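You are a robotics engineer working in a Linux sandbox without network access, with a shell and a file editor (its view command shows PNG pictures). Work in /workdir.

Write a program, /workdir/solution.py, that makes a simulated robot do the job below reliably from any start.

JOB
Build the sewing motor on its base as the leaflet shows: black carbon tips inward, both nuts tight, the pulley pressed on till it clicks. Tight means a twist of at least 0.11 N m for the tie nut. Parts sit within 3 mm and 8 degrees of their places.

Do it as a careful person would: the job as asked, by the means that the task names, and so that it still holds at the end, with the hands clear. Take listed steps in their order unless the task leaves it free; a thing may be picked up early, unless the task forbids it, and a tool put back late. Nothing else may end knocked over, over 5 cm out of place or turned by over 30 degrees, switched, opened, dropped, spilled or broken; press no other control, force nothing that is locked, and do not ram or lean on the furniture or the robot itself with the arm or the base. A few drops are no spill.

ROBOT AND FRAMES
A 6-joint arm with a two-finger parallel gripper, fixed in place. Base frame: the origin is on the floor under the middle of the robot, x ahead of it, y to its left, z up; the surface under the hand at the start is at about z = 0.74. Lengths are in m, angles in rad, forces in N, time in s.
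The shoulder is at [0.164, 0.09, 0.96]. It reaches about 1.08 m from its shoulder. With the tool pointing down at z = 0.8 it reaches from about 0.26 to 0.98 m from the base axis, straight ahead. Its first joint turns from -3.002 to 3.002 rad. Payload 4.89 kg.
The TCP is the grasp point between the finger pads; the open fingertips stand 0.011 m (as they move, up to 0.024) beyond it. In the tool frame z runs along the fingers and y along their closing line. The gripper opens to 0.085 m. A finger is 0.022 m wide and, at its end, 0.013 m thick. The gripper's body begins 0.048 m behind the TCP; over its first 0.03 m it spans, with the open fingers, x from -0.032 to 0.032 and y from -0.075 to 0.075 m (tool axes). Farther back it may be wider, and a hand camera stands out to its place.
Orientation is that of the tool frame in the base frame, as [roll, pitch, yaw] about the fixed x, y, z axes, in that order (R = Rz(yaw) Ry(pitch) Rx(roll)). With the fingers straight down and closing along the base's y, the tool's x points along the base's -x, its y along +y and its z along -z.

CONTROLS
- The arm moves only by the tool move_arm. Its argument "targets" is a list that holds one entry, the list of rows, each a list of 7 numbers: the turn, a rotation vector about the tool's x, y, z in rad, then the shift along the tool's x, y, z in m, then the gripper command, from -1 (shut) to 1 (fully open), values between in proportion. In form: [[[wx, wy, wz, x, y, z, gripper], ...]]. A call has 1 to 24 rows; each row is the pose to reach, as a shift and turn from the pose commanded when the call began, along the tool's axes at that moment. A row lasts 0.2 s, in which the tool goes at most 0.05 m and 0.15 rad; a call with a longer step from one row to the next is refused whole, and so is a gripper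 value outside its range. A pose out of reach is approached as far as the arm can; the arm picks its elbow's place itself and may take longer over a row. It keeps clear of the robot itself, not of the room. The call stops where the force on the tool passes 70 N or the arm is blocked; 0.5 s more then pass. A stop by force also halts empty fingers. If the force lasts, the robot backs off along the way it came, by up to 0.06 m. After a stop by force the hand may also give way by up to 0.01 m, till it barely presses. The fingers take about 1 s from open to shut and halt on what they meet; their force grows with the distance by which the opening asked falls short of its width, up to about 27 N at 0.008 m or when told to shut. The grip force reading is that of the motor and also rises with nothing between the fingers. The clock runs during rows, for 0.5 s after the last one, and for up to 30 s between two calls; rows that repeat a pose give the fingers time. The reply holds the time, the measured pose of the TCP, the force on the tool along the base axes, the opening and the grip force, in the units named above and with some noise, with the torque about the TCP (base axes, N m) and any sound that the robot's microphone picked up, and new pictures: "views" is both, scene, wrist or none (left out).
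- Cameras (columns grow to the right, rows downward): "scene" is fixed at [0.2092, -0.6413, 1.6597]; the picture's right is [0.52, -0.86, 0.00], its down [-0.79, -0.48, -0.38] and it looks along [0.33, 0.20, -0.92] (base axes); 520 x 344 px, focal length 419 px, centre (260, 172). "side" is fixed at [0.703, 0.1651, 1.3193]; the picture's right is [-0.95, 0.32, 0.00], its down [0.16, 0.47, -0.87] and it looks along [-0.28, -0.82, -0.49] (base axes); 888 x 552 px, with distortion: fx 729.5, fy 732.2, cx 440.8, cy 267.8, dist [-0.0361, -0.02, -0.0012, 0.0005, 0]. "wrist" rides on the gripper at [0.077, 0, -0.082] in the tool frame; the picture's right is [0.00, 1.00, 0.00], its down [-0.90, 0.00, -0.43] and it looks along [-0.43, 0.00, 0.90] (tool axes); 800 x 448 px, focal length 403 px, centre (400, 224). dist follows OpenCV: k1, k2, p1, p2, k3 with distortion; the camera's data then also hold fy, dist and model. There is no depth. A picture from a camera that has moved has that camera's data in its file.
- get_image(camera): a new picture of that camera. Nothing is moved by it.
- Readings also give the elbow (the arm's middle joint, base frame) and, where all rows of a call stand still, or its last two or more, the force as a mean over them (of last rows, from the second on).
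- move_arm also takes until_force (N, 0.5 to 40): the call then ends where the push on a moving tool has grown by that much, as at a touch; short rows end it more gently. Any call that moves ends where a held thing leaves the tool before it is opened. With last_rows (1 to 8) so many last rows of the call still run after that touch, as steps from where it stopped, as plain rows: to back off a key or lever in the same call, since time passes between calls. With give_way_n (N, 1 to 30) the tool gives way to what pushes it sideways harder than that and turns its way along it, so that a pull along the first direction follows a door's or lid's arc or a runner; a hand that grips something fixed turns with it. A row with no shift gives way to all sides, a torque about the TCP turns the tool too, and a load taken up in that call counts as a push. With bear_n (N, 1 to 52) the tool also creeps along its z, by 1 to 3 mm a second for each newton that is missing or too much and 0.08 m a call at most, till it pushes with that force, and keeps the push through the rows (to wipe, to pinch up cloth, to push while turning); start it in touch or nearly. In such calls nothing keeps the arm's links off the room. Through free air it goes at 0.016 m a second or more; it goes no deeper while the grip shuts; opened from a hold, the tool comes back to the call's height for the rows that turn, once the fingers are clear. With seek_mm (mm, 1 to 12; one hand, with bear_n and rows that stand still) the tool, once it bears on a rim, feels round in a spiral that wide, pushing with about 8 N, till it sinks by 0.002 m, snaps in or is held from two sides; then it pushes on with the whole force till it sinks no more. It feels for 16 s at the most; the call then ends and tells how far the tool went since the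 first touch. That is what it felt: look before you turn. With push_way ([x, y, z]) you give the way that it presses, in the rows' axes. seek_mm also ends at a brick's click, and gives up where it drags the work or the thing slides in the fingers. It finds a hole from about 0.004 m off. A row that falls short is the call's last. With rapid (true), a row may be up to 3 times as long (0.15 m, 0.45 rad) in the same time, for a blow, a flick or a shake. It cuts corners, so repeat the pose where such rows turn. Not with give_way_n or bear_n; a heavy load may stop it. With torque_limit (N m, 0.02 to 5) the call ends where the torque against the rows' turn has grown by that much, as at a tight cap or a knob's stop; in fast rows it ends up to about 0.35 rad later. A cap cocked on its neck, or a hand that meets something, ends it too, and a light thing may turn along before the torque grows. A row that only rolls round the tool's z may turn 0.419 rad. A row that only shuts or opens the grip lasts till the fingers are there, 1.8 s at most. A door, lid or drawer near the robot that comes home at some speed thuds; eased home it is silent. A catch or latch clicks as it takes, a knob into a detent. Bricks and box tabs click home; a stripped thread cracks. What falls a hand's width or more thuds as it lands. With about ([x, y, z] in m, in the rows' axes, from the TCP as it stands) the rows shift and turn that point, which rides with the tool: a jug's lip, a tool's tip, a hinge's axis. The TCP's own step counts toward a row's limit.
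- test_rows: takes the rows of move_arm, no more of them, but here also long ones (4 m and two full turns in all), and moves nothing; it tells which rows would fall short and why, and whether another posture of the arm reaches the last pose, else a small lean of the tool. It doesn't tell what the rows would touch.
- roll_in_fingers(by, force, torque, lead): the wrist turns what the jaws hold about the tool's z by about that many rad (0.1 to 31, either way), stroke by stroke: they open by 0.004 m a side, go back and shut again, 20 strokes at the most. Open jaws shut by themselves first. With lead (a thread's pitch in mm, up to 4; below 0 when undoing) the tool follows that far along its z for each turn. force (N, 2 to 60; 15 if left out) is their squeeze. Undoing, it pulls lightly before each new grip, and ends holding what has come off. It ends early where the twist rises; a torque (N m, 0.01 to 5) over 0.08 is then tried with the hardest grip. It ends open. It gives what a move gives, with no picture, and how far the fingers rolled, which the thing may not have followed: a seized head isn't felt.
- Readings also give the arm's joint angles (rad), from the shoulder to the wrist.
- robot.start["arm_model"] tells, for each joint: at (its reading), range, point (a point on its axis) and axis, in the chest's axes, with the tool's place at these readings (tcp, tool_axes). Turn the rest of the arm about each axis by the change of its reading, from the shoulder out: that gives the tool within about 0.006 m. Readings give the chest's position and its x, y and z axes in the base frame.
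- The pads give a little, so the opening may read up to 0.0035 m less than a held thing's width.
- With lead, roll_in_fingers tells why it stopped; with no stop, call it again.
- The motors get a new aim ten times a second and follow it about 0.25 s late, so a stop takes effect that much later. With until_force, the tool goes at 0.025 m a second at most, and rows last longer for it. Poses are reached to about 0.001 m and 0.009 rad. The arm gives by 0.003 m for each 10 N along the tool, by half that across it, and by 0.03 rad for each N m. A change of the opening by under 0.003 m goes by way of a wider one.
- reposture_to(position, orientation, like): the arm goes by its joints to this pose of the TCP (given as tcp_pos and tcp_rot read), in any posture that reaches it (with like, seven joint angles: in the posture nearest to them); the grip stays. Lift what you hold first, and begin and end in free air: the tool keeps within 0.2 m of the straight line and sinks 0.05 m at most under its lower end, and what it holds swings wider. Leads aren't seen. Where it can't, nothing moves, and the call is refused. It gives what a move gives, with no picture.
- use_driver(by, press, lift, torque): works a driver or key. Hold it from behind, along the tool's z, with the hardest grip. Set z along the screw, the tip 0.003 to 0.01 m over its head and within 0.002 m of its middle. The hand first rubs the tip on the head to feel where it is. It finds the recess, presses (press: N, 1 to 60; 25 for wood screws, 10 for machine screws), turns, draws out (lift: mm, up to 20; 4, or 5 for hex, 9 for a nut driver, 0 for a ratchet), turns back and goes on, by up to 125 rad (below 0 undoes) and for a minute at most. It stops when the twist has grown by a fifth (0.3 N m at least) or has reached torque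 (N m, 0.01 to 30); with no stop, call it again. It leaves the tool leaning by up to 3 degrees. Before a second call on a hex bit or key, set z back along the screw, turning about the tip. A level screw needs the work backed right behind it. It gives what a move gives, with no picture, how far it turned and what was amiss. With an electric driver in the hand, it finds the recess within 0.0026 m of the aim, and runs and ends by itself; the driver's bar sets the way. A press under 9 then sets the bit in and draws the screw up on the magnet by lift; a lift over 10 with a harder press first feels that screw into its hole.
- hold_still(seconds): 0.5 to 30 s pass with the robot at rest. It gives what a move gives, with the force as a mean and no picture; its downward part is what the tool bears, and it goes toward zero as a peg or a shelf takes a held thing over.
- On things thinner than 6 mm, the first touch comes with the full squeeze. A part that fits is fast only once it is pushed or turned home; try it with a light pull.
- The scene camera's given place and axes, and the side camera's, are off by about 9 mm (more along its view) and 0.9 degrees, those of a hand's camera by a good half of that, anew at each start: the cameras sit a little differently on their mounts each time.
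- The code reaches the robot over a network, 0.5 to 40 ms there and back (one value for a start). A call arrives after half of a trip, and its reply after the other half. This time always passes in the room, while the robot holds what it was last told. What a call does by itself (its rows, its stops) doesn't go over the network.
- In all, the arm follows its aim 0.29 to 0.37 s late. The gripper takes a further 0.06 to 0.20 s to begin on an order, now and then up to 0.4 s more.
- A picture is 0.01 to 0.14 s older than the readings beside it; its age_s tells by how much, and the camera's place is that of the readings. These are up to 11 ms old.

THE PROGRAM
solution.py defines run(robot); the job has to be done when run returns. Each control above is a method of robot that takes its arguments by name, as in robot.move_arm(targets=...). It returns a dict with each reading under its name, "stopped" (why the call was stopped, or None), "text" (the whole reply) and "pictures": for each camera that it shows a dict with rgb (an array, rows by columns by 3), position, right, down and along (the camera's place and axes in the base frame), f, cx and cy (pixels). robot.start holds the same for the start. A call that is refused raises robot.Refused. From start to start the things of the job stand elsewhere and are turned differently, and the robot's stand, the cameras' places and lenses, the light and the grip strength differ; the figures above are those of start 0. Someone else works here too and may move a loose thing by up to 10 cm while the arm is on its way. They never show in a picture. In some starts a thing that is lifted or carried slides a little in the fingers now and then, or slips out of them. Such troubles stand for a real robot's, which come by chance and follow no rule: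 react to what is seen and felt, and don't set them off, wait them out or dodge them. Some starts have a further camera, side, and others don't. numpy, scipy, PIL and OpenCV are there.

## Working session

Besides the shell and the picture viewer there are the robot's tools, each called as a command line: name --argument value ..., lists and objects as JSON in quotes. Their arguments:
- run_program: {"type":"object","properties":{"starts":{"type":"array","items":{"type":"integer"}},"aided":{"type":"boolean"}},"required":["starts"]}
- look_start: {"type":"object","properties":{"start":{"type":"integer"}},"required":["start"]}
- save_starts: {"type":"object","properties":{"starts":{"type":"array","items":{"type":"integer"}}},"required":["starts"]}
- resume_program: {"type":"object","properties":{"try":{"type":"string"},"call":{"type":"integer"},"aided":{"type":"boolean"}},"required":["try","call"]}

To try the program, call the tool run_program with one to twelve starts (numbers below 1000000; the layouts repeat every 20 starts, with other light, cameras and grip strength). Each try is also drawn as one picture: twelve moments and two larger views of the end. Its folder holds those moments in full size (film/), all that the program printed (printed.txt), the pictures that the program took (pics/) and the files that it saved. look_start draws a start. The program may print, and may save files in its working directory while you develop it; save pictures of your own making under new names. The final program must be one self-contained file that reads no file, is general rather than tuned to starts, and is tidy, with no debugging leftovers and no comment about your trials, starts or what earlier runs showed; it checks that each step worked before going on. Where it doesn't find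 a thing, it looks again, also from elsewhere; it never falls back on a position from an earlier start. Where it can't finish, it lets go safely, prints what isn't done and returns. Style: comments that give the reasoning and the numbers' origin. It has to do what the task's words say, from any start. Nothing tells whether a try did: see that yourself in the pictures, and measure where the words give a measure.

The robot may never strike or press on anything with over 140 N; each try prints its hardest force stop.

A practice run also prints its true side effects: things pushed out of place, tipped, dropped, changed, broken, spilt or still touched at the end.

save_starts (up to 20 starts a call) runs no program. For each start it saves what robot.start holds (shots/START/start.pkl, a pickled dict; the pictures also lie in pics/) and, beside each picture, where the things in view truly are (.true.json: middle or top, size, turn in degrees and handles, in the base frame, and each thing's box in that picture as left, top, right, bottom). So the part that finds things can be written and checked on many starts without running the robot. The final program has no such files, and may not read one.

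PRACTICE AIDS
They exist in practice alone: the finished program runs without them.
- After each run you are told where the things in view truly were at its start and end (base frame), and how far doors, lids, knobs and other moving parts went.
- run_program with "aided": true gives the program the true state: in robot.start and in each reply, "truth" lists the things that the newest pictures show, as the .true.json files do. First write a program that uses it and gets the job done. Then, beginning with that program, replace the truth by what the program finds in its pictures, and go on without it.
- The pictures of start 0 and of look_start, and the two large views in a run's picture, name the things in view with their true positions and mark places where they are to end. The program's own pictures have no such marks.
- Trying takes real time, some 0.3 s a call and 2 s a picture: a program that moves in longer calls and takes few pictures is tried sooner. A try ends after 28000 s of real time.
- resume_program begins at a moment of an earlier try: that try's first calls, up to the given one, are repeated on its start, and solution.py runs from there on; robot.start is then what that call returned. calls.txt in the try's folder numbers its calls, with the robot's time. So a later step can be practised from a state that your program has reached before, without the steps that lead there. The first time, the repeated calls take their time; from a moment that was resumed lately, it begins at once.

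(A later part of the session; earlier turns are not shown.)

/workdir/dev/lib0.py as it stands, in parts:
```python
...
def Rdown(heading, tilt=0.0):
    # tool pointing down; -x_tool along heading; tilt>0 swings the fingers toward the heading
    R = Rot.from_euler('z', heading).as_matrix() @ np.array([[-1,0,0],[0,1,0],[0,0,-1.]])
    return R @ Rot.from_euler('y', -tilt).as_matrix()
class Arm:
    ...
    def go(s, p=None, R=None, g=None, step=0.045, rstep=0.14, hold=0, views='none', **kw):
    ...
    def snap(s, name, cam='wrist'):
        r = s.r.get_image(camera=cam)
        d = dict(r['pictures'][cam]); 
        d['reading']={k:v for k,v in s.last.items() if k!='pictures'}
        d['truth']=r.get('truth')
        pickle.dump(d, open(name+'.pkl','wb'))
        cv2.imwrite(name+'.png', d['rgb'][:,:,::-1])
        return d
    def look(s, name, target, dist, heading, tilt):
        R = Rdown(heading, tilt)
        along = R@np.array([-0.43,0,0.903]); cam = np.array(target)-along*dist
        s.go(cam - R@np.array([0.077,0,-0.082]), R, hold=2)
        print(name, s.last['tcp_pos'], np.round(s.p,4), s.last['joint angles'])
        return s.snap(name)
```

```bash
cd /workdir; ls runs/002_start0 runs/002_start0/*/; cat runs/002_start0/calls.txt | cut -c1-200; cut -c1-1500 runs/002_start0/printed.txt | head -30
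```

```text
runs/002_start0:
base.pkl
base.png
calls.txt
film
film.png
leaf0.pkl
leaf0.png
leaf00.pkl
leaf00.png
leaf01.pkl
leaf01.png
leaf10.pkl
leaf10.png
leaf11.pkl
leaf11.png
leaf20.pkl
leaf20.png
leaf21.pkl
leaf21.png
pics
printed.txt
solution.py
tray.pkl
tray.png

runs/002_start0/film/:
00_0s.png
01_0s.png
02_6s.png
03_6s.png
04_6s.png
05_12s.png
06_12s.png
07_17s.png
08_17s.png
09_17s.png
10_22s.png
11_22s.png

runs/002_start0/pics/:
000_scene.json
000_scene.png
000_side.json
000_side.png
000_wrist.json
000_wrist.png
003_wrist.json
003_wrist.png
006_wrist.json
006_wrist.png
008_wrist.json
008_wrist.png
010_wrist.json
010_wrist.png
013_wrist.json
013_wrist.png
015_wrist.json
015_wrist.png
017_wrist.json
017_wrist.png
021_wrist.json
021_wrist.png
023_wrist.json
023_wrist.png
1 2.0 s move_arm
2 3.9 s move_arm
3 3.9 s get_image
4 6.1 s move_arm
5 6.1 s get_image
6 7.8 s move_arm
7 7.8 s get_image
8 9.8 s move_arm
9 9.8 s get_image
10 11.6 s move_arm
11 11.6 s get_image
12 13.5 s move_arm
13 13.5 s get_image
14 15.2 s move_arm
15 15.2 s get_image
16 17.2 s move_arm
17 19.1 s move_arm
18 19.1 s get_image
19 21.6 s move_arm
20 21.6 s get_image
dict_keys(['stopped', 'text', 'time', 'tcp_pos', 'tcp_rot', 'wrist_force', 'moment', 'grip_width', 'finger_force', 'joint angles', 'elbow', 'chest position', 'chest axes', 'truth', 'pictures', 'arm_model'])
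[{'name': 'motor base', 'centre': [0.647, -0.435, 0.798], 'size': [0.124, 0.088, 0.116], 'yaw': -122.0, 'tilt': 0, 'foot_top_z': [0.74, 0.856]}, {'name': 'carbon brush', 'centre': [0.446, -0.455, 0.758], 'size': [0.008, 0.013, 0.025], 'yaw': -135.0, 'tilt': 0, 'foot_top_z': [0.746, 0.771]}, {'name': 'carbon brush', 'centre': [0.413, -0.489, 0.758], 'size': [0.008, 0.013, 0.025], 'yaw': -135.0, 'tilt': 0, 'foot_top_z': [0.746, 0.771]}, {'name': 'field ring', 'centre': [0.548, -0.576, 0.761], 'size': [0.044, 0.044, 0.03], 'yaw': 45.0, 'tilt': 0, 'foot_top_z': [0.746, 0.775]}, {'name': 'armature', 'centre': [0.485, -0.64, 0.799], 'size': [0.029, 0.029, 0.107], 'yaw': 45.0, 'tilt': 0, 'foot_top_z': [0.746, 0.853]}, {'name': 'motor fan', 'centre': [0.488, -0.517, 0.752], 'size': [0.04, 0.04, 0.013], 'yaw': 45.0, 'tilt': 0, 'foot_top_z': [0.746, 0.759]}, {'name': 'motor shell', 'centre': [0.425, -0.701, 0.78], 'size': [0.056, 0.056, 0.068], 'yaw': -135.0, 'tilt': 0, 'foot_top_z': [0.746, 0.814]}, {'name': 'end cover', 'centre': [0.424, -0.588, 0.756], 'size': [0.091, 0.056, 0.021], 'yaw': 45.0, 'tilt': 0, 'foot_top_z': [0.746, 0.767]}, {'name': 'tie nut', 'centre': [0.359, -0.544, 0.754], 'size': [0.018, 0.018, 0.017], 'yaw': 45.0, 'tilt': 0, 'foot_top_z': [0.746, 0.763]}, {'name': 'tie nut', 'centre': [0.317, -0.587, 0.754], 'size': [0.018, 0.018, 0.017], 'yaw': 45.0, 'tilt': 0, 'foot_top_z': [0.746, 0.763]}, {'name': 'belt pulley', 'centre': [0.358, -0.649, 0.754], 'size': [0.022
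time: 2.0
tcp_pos: [0.5, -0.4506, 1.0502]
tcp_rot: [3.14, 0.002, 2.356]
wrist_force: [0.2, 0.3, 0.0]
moment: [0.02, 0.0, 0.0]
grip_width: 0.0853
finger_force: 0.1
joint angles: [-1.012, 0.309, 0.0, 1.449, 1.759, 1.569, -0.227]
elbow: [0.1346, -0.106, 1.3639]
joints allow a turn about the tool's z of: [3.142, -2.793]
chest position: [0.0001, -0.0002, 0.9599]
chest axes: [[1.0, -0.0001, 0.0], [0.0001, 1.0, 0.0], [0.0, 0.0, 1.0]]
{'stopped': None, 'time': 2.0, 'tcp_pos': [0.5, -0.4506, 1.0502], 'tcp_rot': [3.14, 0.002, 2.356], 'wrist_force': [0.2, 0.3, 0.0], 'moment': [0.02, 0.0, 0.0], 'grip_width': 0.0853, 'finger_force': 0.1, 'joint angles': [-1.012, 0.309, 0.0, 1.449, 1.759, 1.569, -0.227], 'elbow': [0.1346, -0.106, 1.3639], "joints allow a turn about the tool's z of": [3.142, -2.793], 'chest position': [0.0001, -0.0002, 0.9599], 'chest axes': [[1.0, -0.0001, 0.0], [0.0001, 1.0, 0.0], [0.0, 0.0, 1.0]], 'truth': [{'name': 'motor base', 'centre': [0.647, -0.435, 0.798], 'size': [0.124, 0.088, 0.116], 'yaw': -122.0, 'tilt': 0, 'foot_top_z': [0.74, 0.856]}, {'name': 'carbon brush', 'centre': [0.446, -0.455, 0.758], 'size': [0.008, 0.013, 0.025], 'yaw': -135.0, 'tilt': 0, 'foot_top_z': [0.746, 0.771]}, {'name': 'carbon brush', 'centre': [0.413, -0.489, 0.758], 'size': [0.008, 0.013, 0.025], 'yaw': -135.0, 'tilt': 0, 'foot_top_z': [0.746, 0.771]}, {'name': 'field ring', 'centre': [0.548, -0.576, 0.761], 'size': [0.044, 0.044, 0.03], 'yaw': 45.0, 'tilt': 0, 'foot_top_z': [0.746, 0.775]}, {'name': 'armature', 'centre': [0.485, -0.64, 0.799], 'size': [0.029, 0.029, 0.107], 'yaw': 45.0, 'tilt': 0, 'foot_top_z': [0.746, 0.853]}, {'name': 'motor fan', 'centre': [0.488, -0.517, 0.752], 'size': [0.04, 0.04, 0.013], 'yaw': 45.0, 'tilt': 0, 'foot_top_z': [0.746, 0.759]}, {'name': 'motor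 shell', 'centre': [0.425, -0.701, 0.78], 'size': [0.056, 0.056, 0.068], 'yaw': -135.0, 'tilt': 0, 'foot_top_z': [0.746, 0.814]}, 
leaf0 [0.6094, -0.5298, 1.0991] [ 0.6092 -0.5292  1.0997] [-0.963, 0.447, 0.0, 1.253, 2.046, 1.51, -0.166]
leaf00 [0.8073, -0.5424, 1.0077] [ 0.8067 -0.5429  1.0086] [-0.771, 0.946, 0.0, 0.644, 1.941, 1.576, 0.014]
leaf01 [0.7526, -0.4887, 0.931] [ 0.7523 -0.4884  0.9316] [-0.771, 0.766, 0.0, 1.176, 2.293, 1.576, 0.014]
leaf10 [0.7151, -0.6351, 1.0074] [ 0.7148 -0.6348  1.0086] [-0.93, 0.901, 0.0, 0.73, 1.977, 1.522, -0.134]
leaf11 [0.6602, -0.5804, 0.9316] [ 0.6603 -0.5803  0.9316] [-0.946, 0.731, 0.0, 1.236, 2.314, 1.517, -0.15]
leaf20 [0.6218, -0.7266, 1.0086] [ 0.6229 -0.7267  1.0086] [-1.086, 0.923, 0.0, 0.681, 1.941, 1.47, -0.283]
leaf21 [0.569, -0.6716, 0.9321] [ 0.5684 -0.6723  0.9316] [-1.114, 0.749, 0.0, 1.199, 2.283, 1.459, -0.309]
tray [0.435, -0.5845, 1.0054] [ 0.4352 -0.5842  1.0052] [-1.155, 0.675, 0.0, 0.965, 1.36, 1.679, -0.358]
base [0.6476, -0.4356, 0.9076] [ 0.6478 -0.4358  0.9072] [-0.82, 0.756, 0.0, 1.086, 1.642, 1.578, -0.033]
```

```bash
cd /workdir; cat > dev/mont.py <<'EOF'
import sys,cv2,numpy as np
# usage: mont.py out cols scale rot180 files...
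out,cols,sc,rot=sys.argv[1],int(sys.argv[2]),float(sys.argv[3]),int(sys.argv[4])
ims=[]
for f in sys.argv[5:]:
    crop=None
    if ':' in f:
        f,c=f.split(':'); crop=list(map(int,c.split(',')))
    i=cv2.imread(f)
    if crop: i=i[crop[1]:crop[3],crop[0]:crop[2]]
    if rot: i=i[::-1,::-1]
    i=cv2.resize(i,None,fx=sc,fy=sc,interpolation=cv2.INTER_CUBIC if sc>=1 else cv2.INTER_AREA)
    cv2.putText(i,f.split('/')[-1][:-4],(2,12),cv2.FONT_HERSHEY_SIMPLEX,0.45,(0,255,255),1)
    ims.append(i)
h=max(i.shape[0] for i in ims); w=max(i.shape[1] for i in ims)
ims=[cv2.copyMakeBorder(i,0,h-i.shape[0],0,w-i.shape[1],0) for i in ims]
while len(ims)%cols: ims.append(np.zeros_like(ims[0]))
cv2.imwrite(out,np.vstack([np.hstack(ims[r:r+cols]) for r in range(0,len(ims),cols)]))
EOF
R=runs/002_start0; python3 dev/mont.py v/a.png 1 2 1 $R/leaf0.png;  python3 dev/mont.py v/b.png 1 2 1 $R/leaf00.png $R/leaf01.png; python3 dev/mont.py v/c.png 1 2 1 $R/leaf20.png $R/leaf21.png; python3 dev/mont.py v/d.png 1 2 1 $R/tray.png $R/base.png
```

```text
(no output)
```

View /workdir/v/b.png

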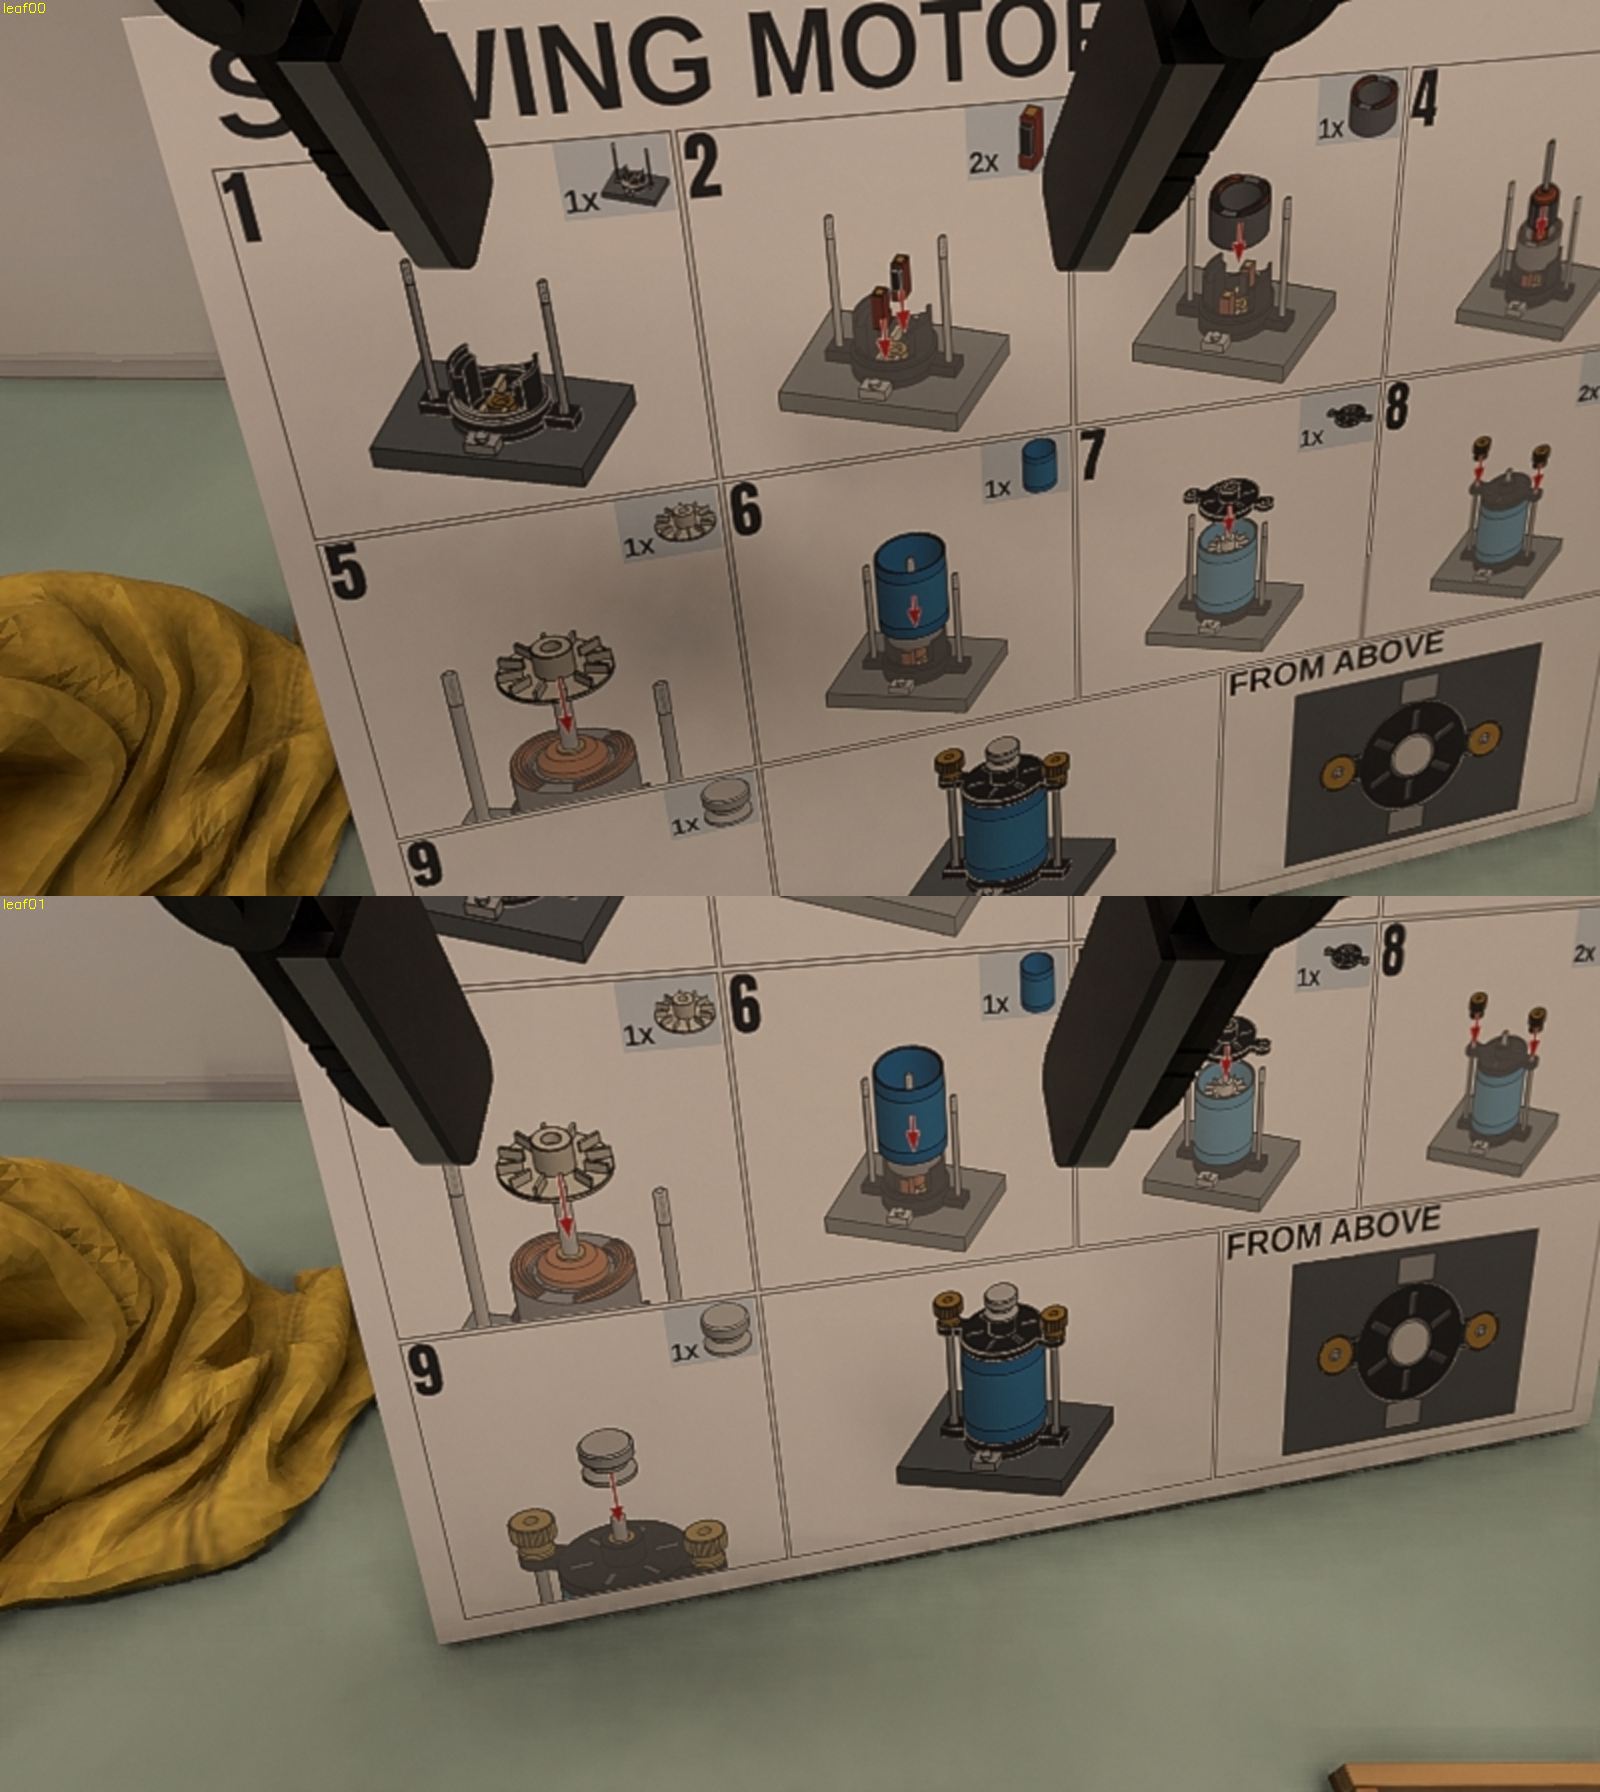

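View /workdir/v/c.png

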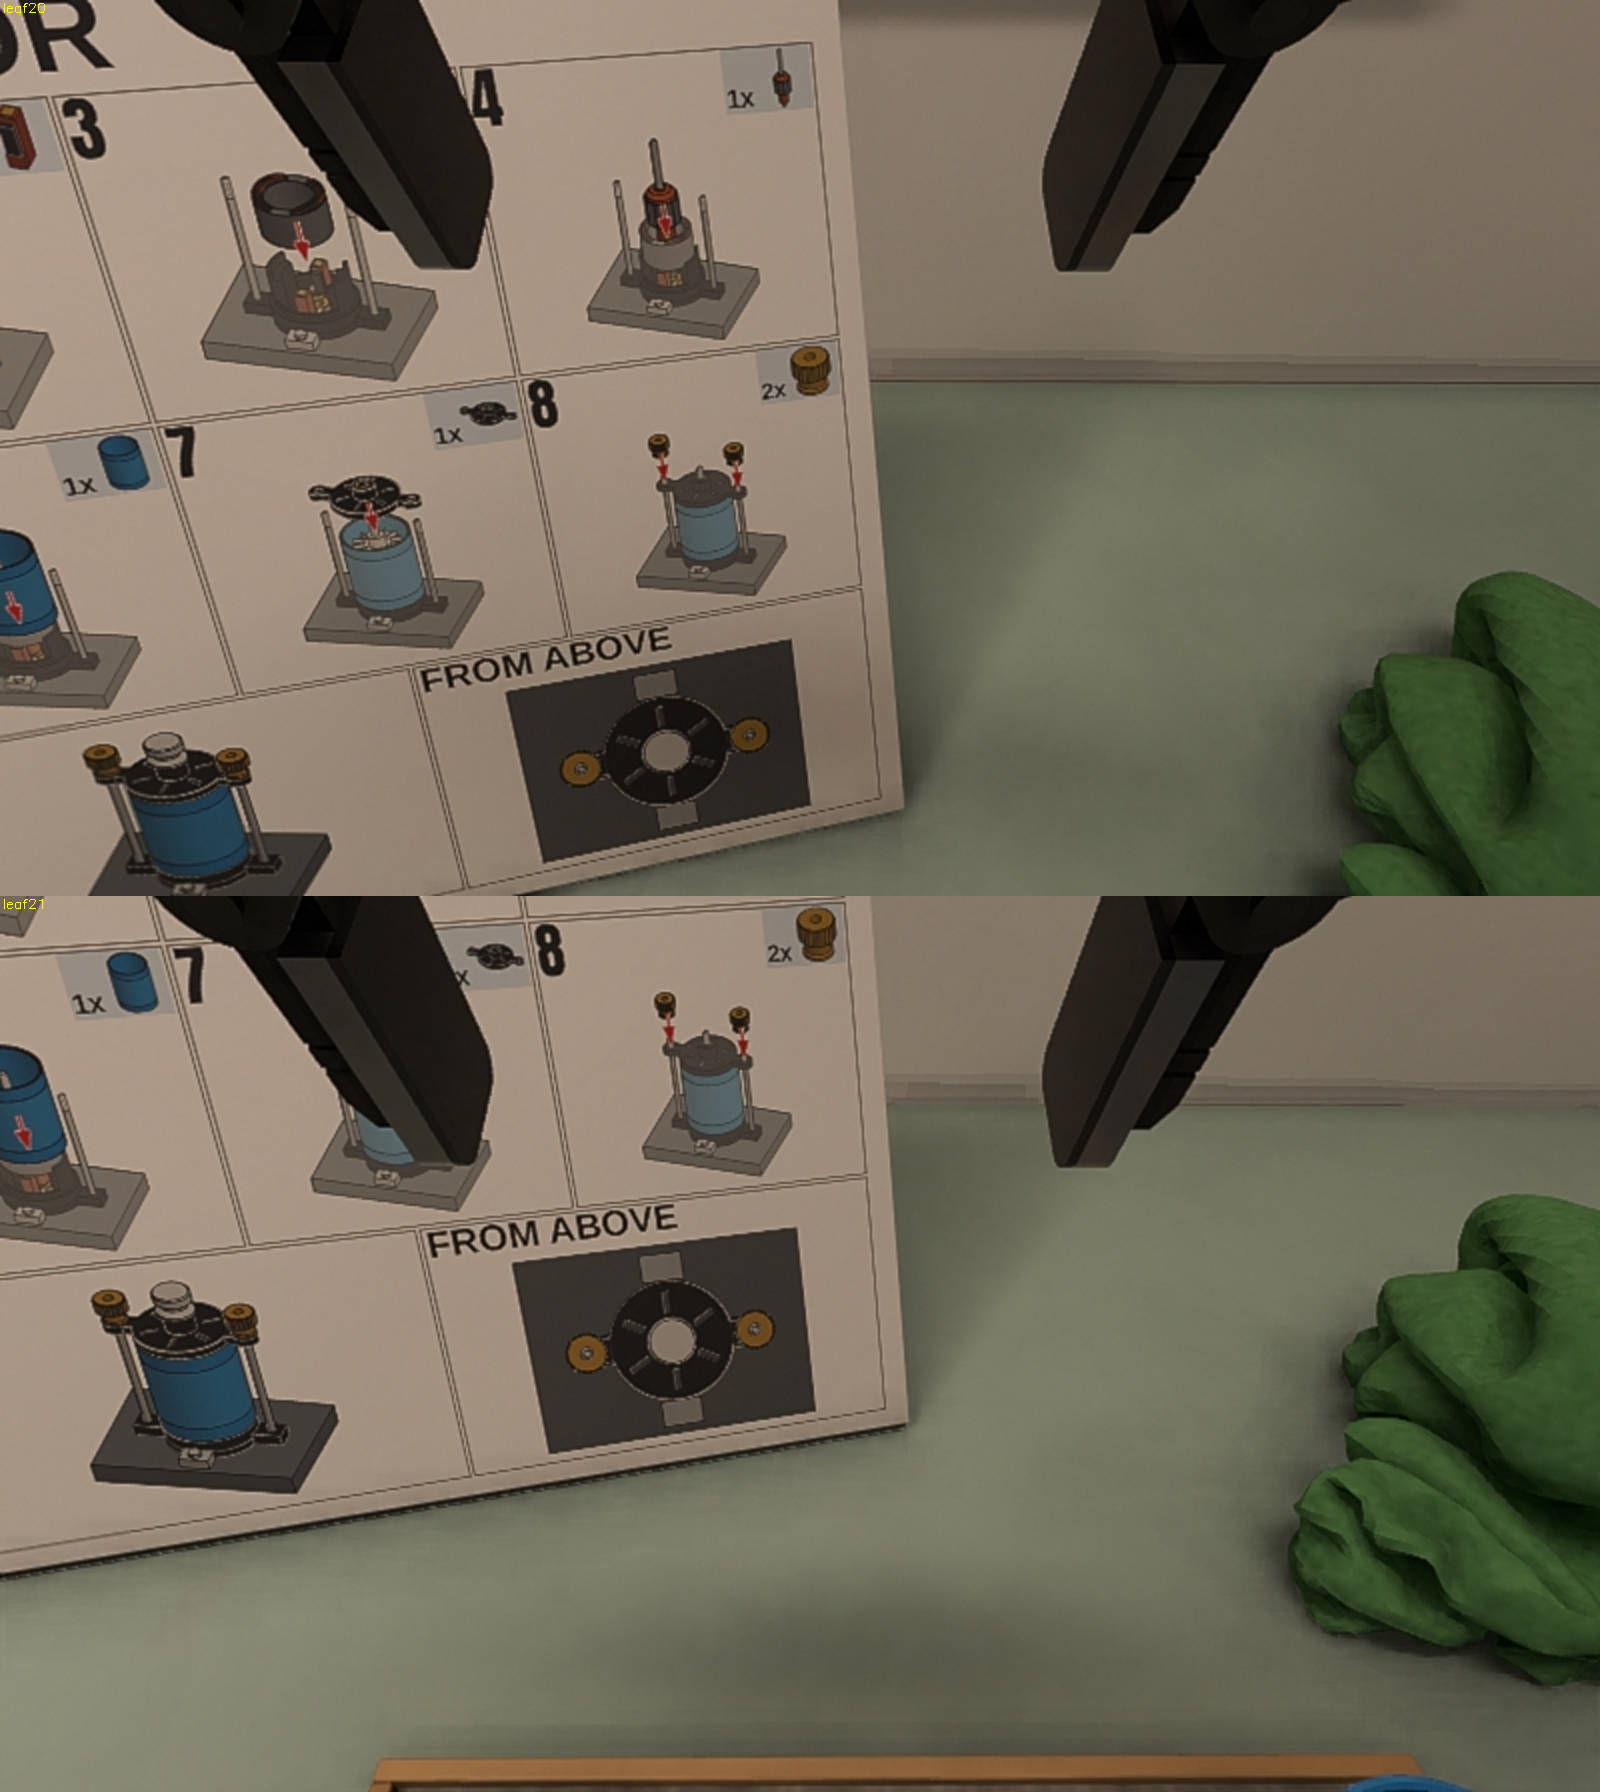

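View /workdir/v/d.png

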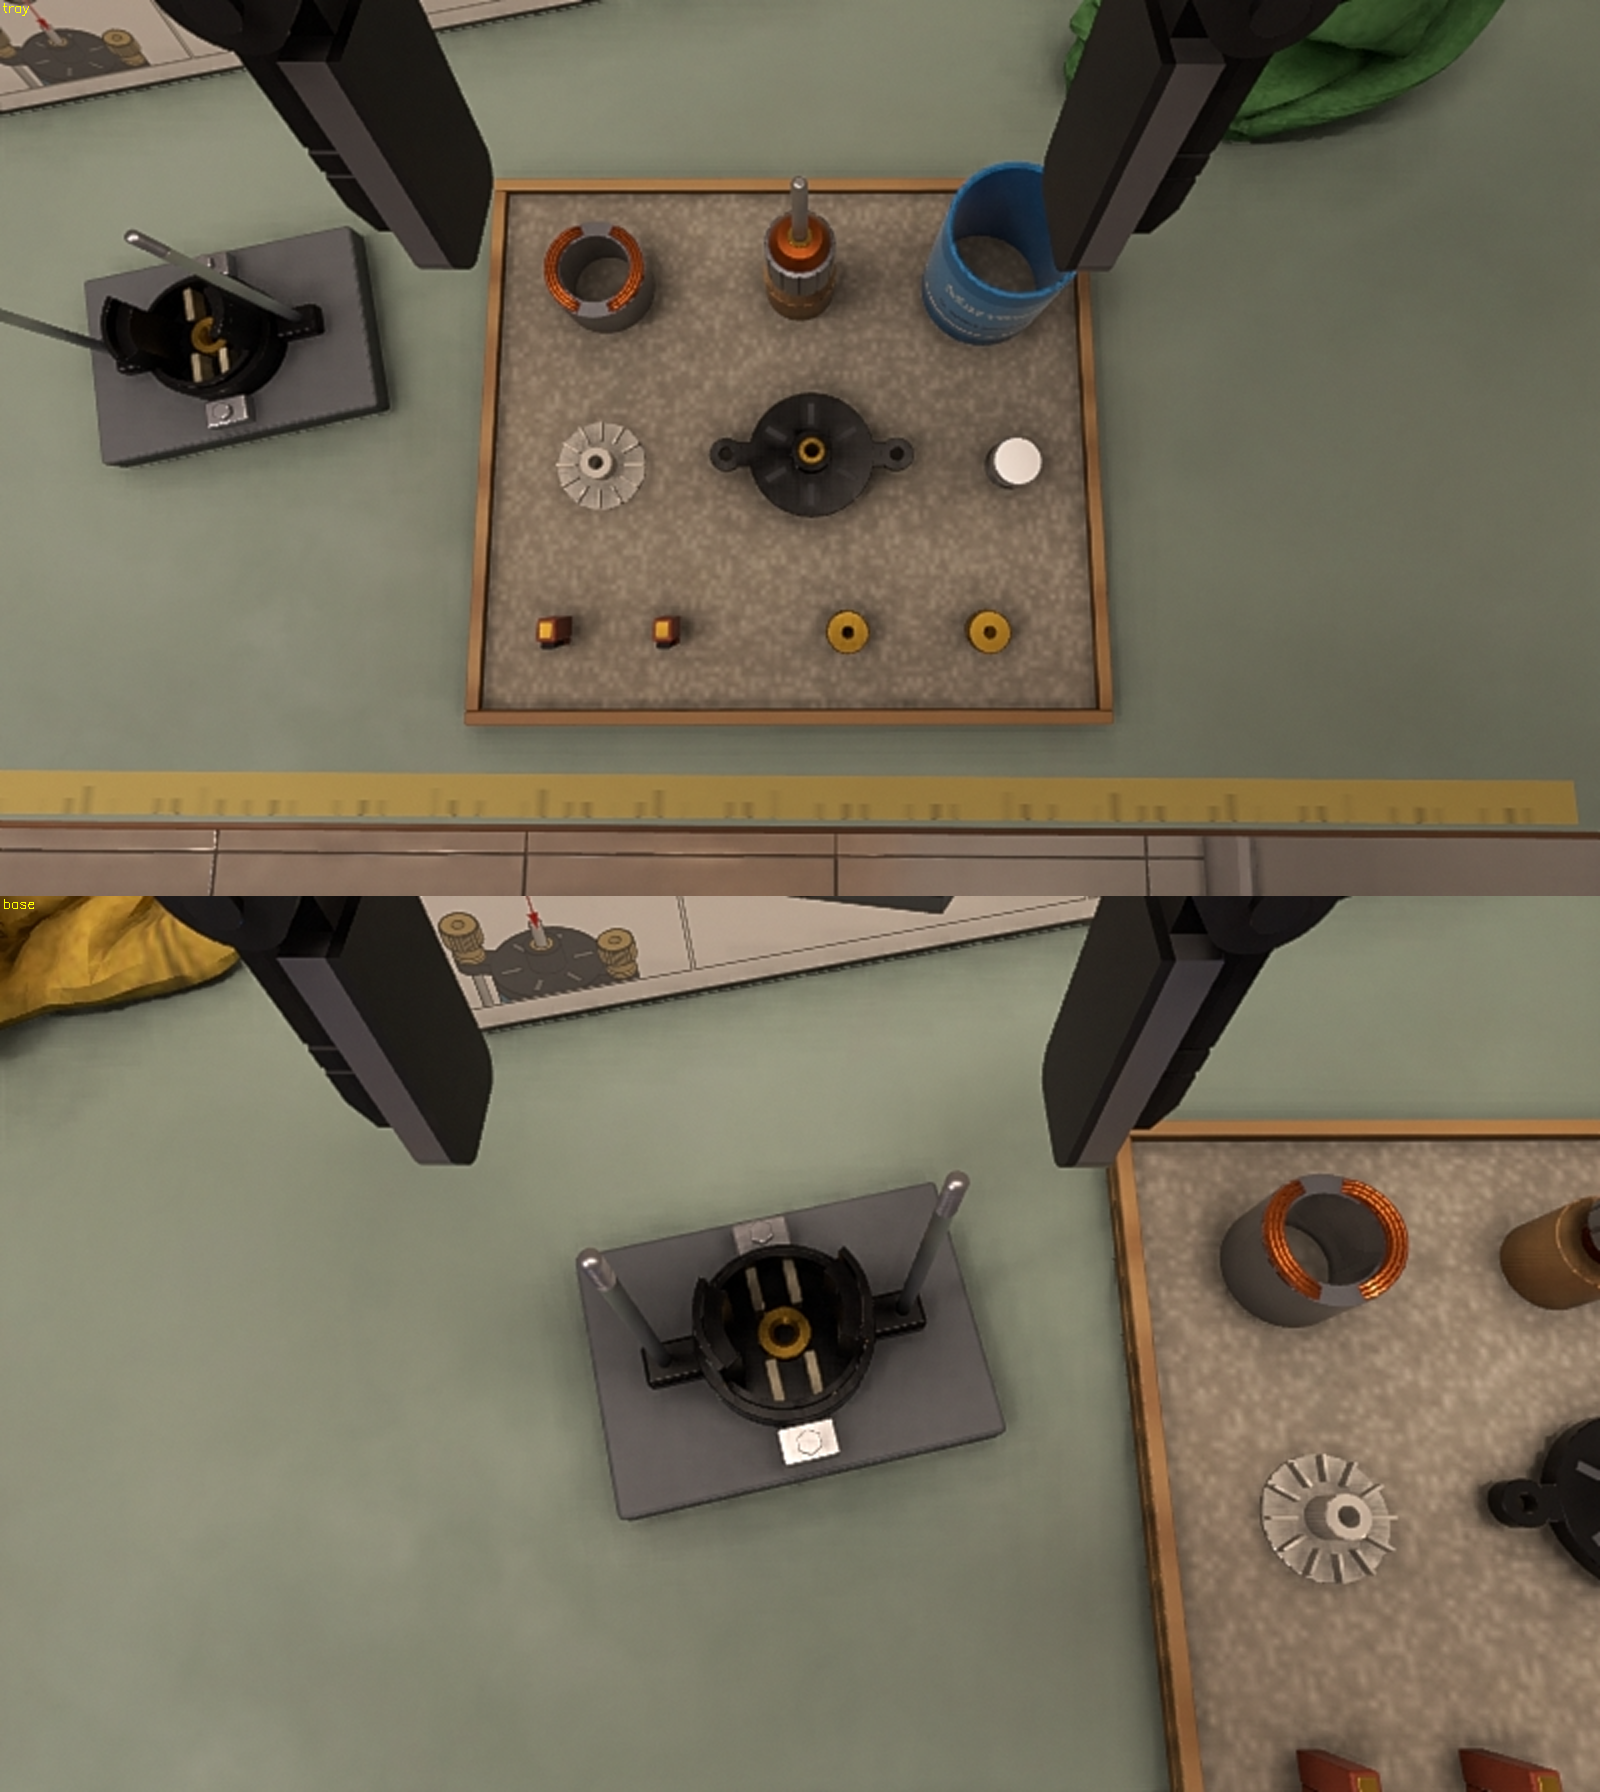

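View /workdir/runs/002_start0/film.png

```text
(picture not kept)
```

```bash
cd /workdir; cat > dev/e2.py <<'EOF'
def run(robot):
    a = Arm(robot)
    h = -np.pi/4
    a.go([0.5,-0.45,1.0], Rdown(h))
    B=np.array([0.647,-0.435,0.77]); hb=np.radians(-122+90)
    a.look('b_top',B,0.21,hb,-0.44)
    a.look('b_0',B,0.15,hb,0.0)
    a.look('b_1',B,0.15,hb,0.4)
    a.look('b_2',B+[0,0,0.02],0.19,hb,0.7)
    a.go(a.p+[0,0,0.15])
    a.look('b_3',B,0.22,hb+np.pi/2,0.0)
    a.look('b_4',B,0.22,hb+np.pi/4,0.3)
    a.go(a.p+[0,0,0.1])
    a.go([0.5,-0.45,1.0], Rdown(h))
    for n,c,d in [('brush',[0.43,-0.472,0.758],0.15),('nut',[0.338,-0.565,0.754],0.15),('fan',[0.488,-0.517,0.752],0.16),('cover',[0.424,-0.588,0.756],0.17),('pulley',[0.358,-0.649,0.754],0.16),('ring',[0.548,-0.576,0.761],0.17),('arm',[0.485,-0.64,0.8],0.2),('shell',[0.425,-0.701,0.78],0.2)]:
        a.look(n+'0',c,d,h,0.0)
        a.look(n+'1',c,d+0.02,h,0.6)
        a.go(a.p+[0,0,0.08])
    a.go([0.5,-0.45,1.0], Rdown(h))
    # finger geometry
    for g in [1,0.5,0,-0.5,-0.75,-1]:
        a.go(g=g,hold=6); print(g,a.last['grip_width'],a.last['finger_force']); a.snap(f'g{g}'); a.snap(f'gs{g}','side')
EOF
cat dev/lib0.py dev/e2.py > solution.py
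```

```text
(no output)
```

run_program --starts '[0]' --aided true

```text
start 0: the program ran to its end; ended at 82 s after 75 calls; force stops 0; side effects: none; picture: runs/003_start0/film.png
truly, at the start (base frame, m): motor base middle [0.647, -0.435, 0.798], turned -122.0 degrees; carbon brush middle [0.446, -0.455, 0.758], turned -135.0 degrees; carbon brush middle [0.413, -0.489, 0.758], turned -135.0 degrees; field ring middle [0.548, -0.576, 0.761], turned 45.0 degrees; armature middle [0.485, -0.64, 0.799], turned 45.0 degrees; motor fan middle [0.488, -0.517, 0.752], turned 45.0 degrees; motor shell middle [0.425, -0.701, 0.78], turned -135.0 degrees; end cover middle [0.424, -0.588, 0.756], turned 45.0 degrees; tie nut middle [0.359, -0.544, 0.754], turned 45.0 degrees; tie nut middle [0.317, -0.587, 0.754], turned 45.0 degrees; belt pulley middle [0.358, -0.649, 0.754], turned 45.0 degrees; motor parts tray middle [0.437, -0.586, 0.754], turned -135.0 degrees
truly, at the end (base frame, m): motor base middle [0.647, -0.435, 0.798], turned -122.0 degrees; carbon brush middle [0.446, -0.455, 0.758], turned -135.0 degrees; carbon brush middle [0.413, -0.489, 0.758], turned -135.0 degrees; field ring middle [0.548, -0.576, 0.761], turned 45.0 degrees; armature middle [0.485, -0.64, 0.799], turned 45.0 degrees; motor fan middle [0.488, -0.517, 0.752], turned 45.0 degrees; motor shell middle [0.425, -0.701, 0.78], turned -135.0 degrees; end cover middle [0.424, -0.588, 0.756], turned 45.0 degrees; tie nut middle [0.359, -0.544, 0.754], turned 45.0 degrees; tie nut middle [0.317, -0.587, 0.754], turned 45.0 degrees; belt pulley middle [0.358, -0.649, 0.754], turned 45.0 degrees; motor parts tray middle [0.437, -0.586, 0.754], turned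 -135.0 degrees; leaflet middle [0.796, -0.646, 0.873], turned -123.0 degrees
b_top [0.6759, -0.4529, 0.8723] [ 0.6757 -0.4529  0.873 ] [-0.78, 1.08, 0.0, 0.56, 1.21, 1.665, -0.199]
b_0 [0.6577, -0.4417, 0.823] [ 0.6576 -0.4416  0.8234] [-0.819, 0.766, 0.0, 1.344, 2.108, 1.569, -0.264]
b_1 [0.6396, -0.43, 0.8244] [ 0.6391 -0.4301  0.8241] [-0.864, 0.648, 0.0, 1.754, 2.784, 1.456, -0.286]
b_2 [0.5957, -0.4023, 0.8552] [ 0.595  -0.4025  0.8555] [-0.934, 0.559, 0.0, 2.066, 3.288, 1.333, -0.295]
b_3 [0.6377, -0.4505, 0.8862] [ 0.6377 -0.4499  0.8867] [-0.846, 0.67, 0.0, 1.333, 2.005, 1.571, -1.855]
b_4 [0.597, -0.4466, 0.8766] [ 0.597  -0.4465  0.8762] [-0.986, 0.552, 0.0, 1.63, 2.293, 1.292, -1.196]
brush0 [0.4387, -0.4813, 0.8119] [ 0.4388 -0.4808  0.8114] [-1.124, 0.532, 0.0, 1.806, 2.339, 1.573, -0.344]
brush1 [0.4032, -0.4457, 0.8197] [ 0.4037 -0.4457  0.8192] [-1.274, 0.471, 0.0, 2.339, 3.353, 1.302, -0.412]
nut0 [0.3468, -0.5735, 0.8082] [ 0.3468 -0.5738  0.8074] [-1.318, 0.59, 0.0, 1.717, 2.307, 1.573, -0.532]
nut1 [0.3116, -0.5392, 0.8159] [ 0.3117 -0.5387  0.8152] [-1.524, 0.51, 0.0, 2.232, 3.213, 1.182, -0.641]
fan0 [0.4948, -0.5223, 0.8144] [ 0.4938 -0.5228  0.8145] [-1.075, 0.651, 0.0, 1.587, 2.239, 1.573, -0.286]
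fan1 [0.4556, -0.4849, 0.8179] [ 0.4556 -0.4846  0.8182] [-1.19, 0.555, 0.0, 2.157, 3.274, 1.347, -0.34]
cover0 [0.4272, -0.5908, 0.8277] [ 0.4268 -0.5908  0.8275] [-1.208, 0.663, 0.0, 1.52, 2.185, 1.573, -0.422]
cover1 [0.3864, -0.5491, 0.8277] [ 0.3855 -0.5495  0.8273] [-1.368, 0.543, 0.0, 2.114, 3.176, 1.255, -0.494]
pulley0 [0.3642, -0.655, 0.8167] [ 0.3638 -0.6548  0.8165] [-1.323, 0.73, 0.0, 1.431, 2.162, 1.569, -0.538]
pulley1 [0.3255, -0.6171, 0.8203] [ 0.3256 -0.6166  0.8202] [-1.504, 0.6, 0.0, 2.002, 3.079, 1.192, -0.623]
ring0 [0.5498, -0.5792, 0.8336] [ 0.5508 -0.5788  0.8325] [-1.045, 0.785, 0.0, 1.278, 2.066, 1.573, -0.26]
ring1 [0.5096, -0.538, 0.8321] [ 0.5095 -0.5375  0.8323] [-1.136, 0.625, 0.0, 1.932, 3.126, 1.374, -0.291]
arm0 [0.4792, -0.6336, 0.8993] [ 0.4786 -0.6336  0.8986] [-1.162, 0.721, 0.0, 1.213, 1.936, 1.573, -0.375]
arm1 [0.4282, -0.5837, 0.8866] [ 0.4282 -0.5832  0.8863] [-1.306, 0.494, 0.0, 1.944, 2.979, 1.288, -0.442]
shell0 [0.4186, -0.6937, 0.8791] [ 0.4186 -0.6946  0.8786] [-1.265, 0.791, 0.0, 1.14, 1.932, 1.571, -0.483]
shell1 [0.3683, -0.6441, 0.8672] [ 0.3682 -0.6442  0.8663] [-1.431, 0.571, 0.0, 1.866, 2.934, 1.227, -0.559]
1 0.0853 0.0
0.5 0.0645 0.0
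0 0.0424 0.0
-0.5 0.021 0.1
-0.75 0.0098 0.1
-1 0.0 20.0
```

```bash
cd /workdir; sed -i 's/    if rot: i=i\[::-1,::-1\]/    if rot\&1: i=i[::-1,::-1]\n    if rot\&2: i=(255*(i\/255.)**0.55).astype(np.uint8)/' dev/mont.py; R=runs/003_start0; c=200,20,600,420; python3 dev/mont.py v/a.png 2 2 3 $R/b_top.png:$c $R/b_0.png:$c $R/b_1.png:$c $R/b_2.png:$c; python3 dev/mont.py v/b.png 2 2 3 $R/b_3.png:$c $R/b_4.png:$c;  c=280,120,520,330; python3 dev/mont.py v/c.png 4 2 1 $R/{brush,nut,fan,cover,pulley,ring}{0,1}.png:$c;c=280,60,520,360; python3 dev/mont.py v/d.png 4 2 1 $R/{arm,shell}{0,1}.png:$c
```

```text
(no output)
```

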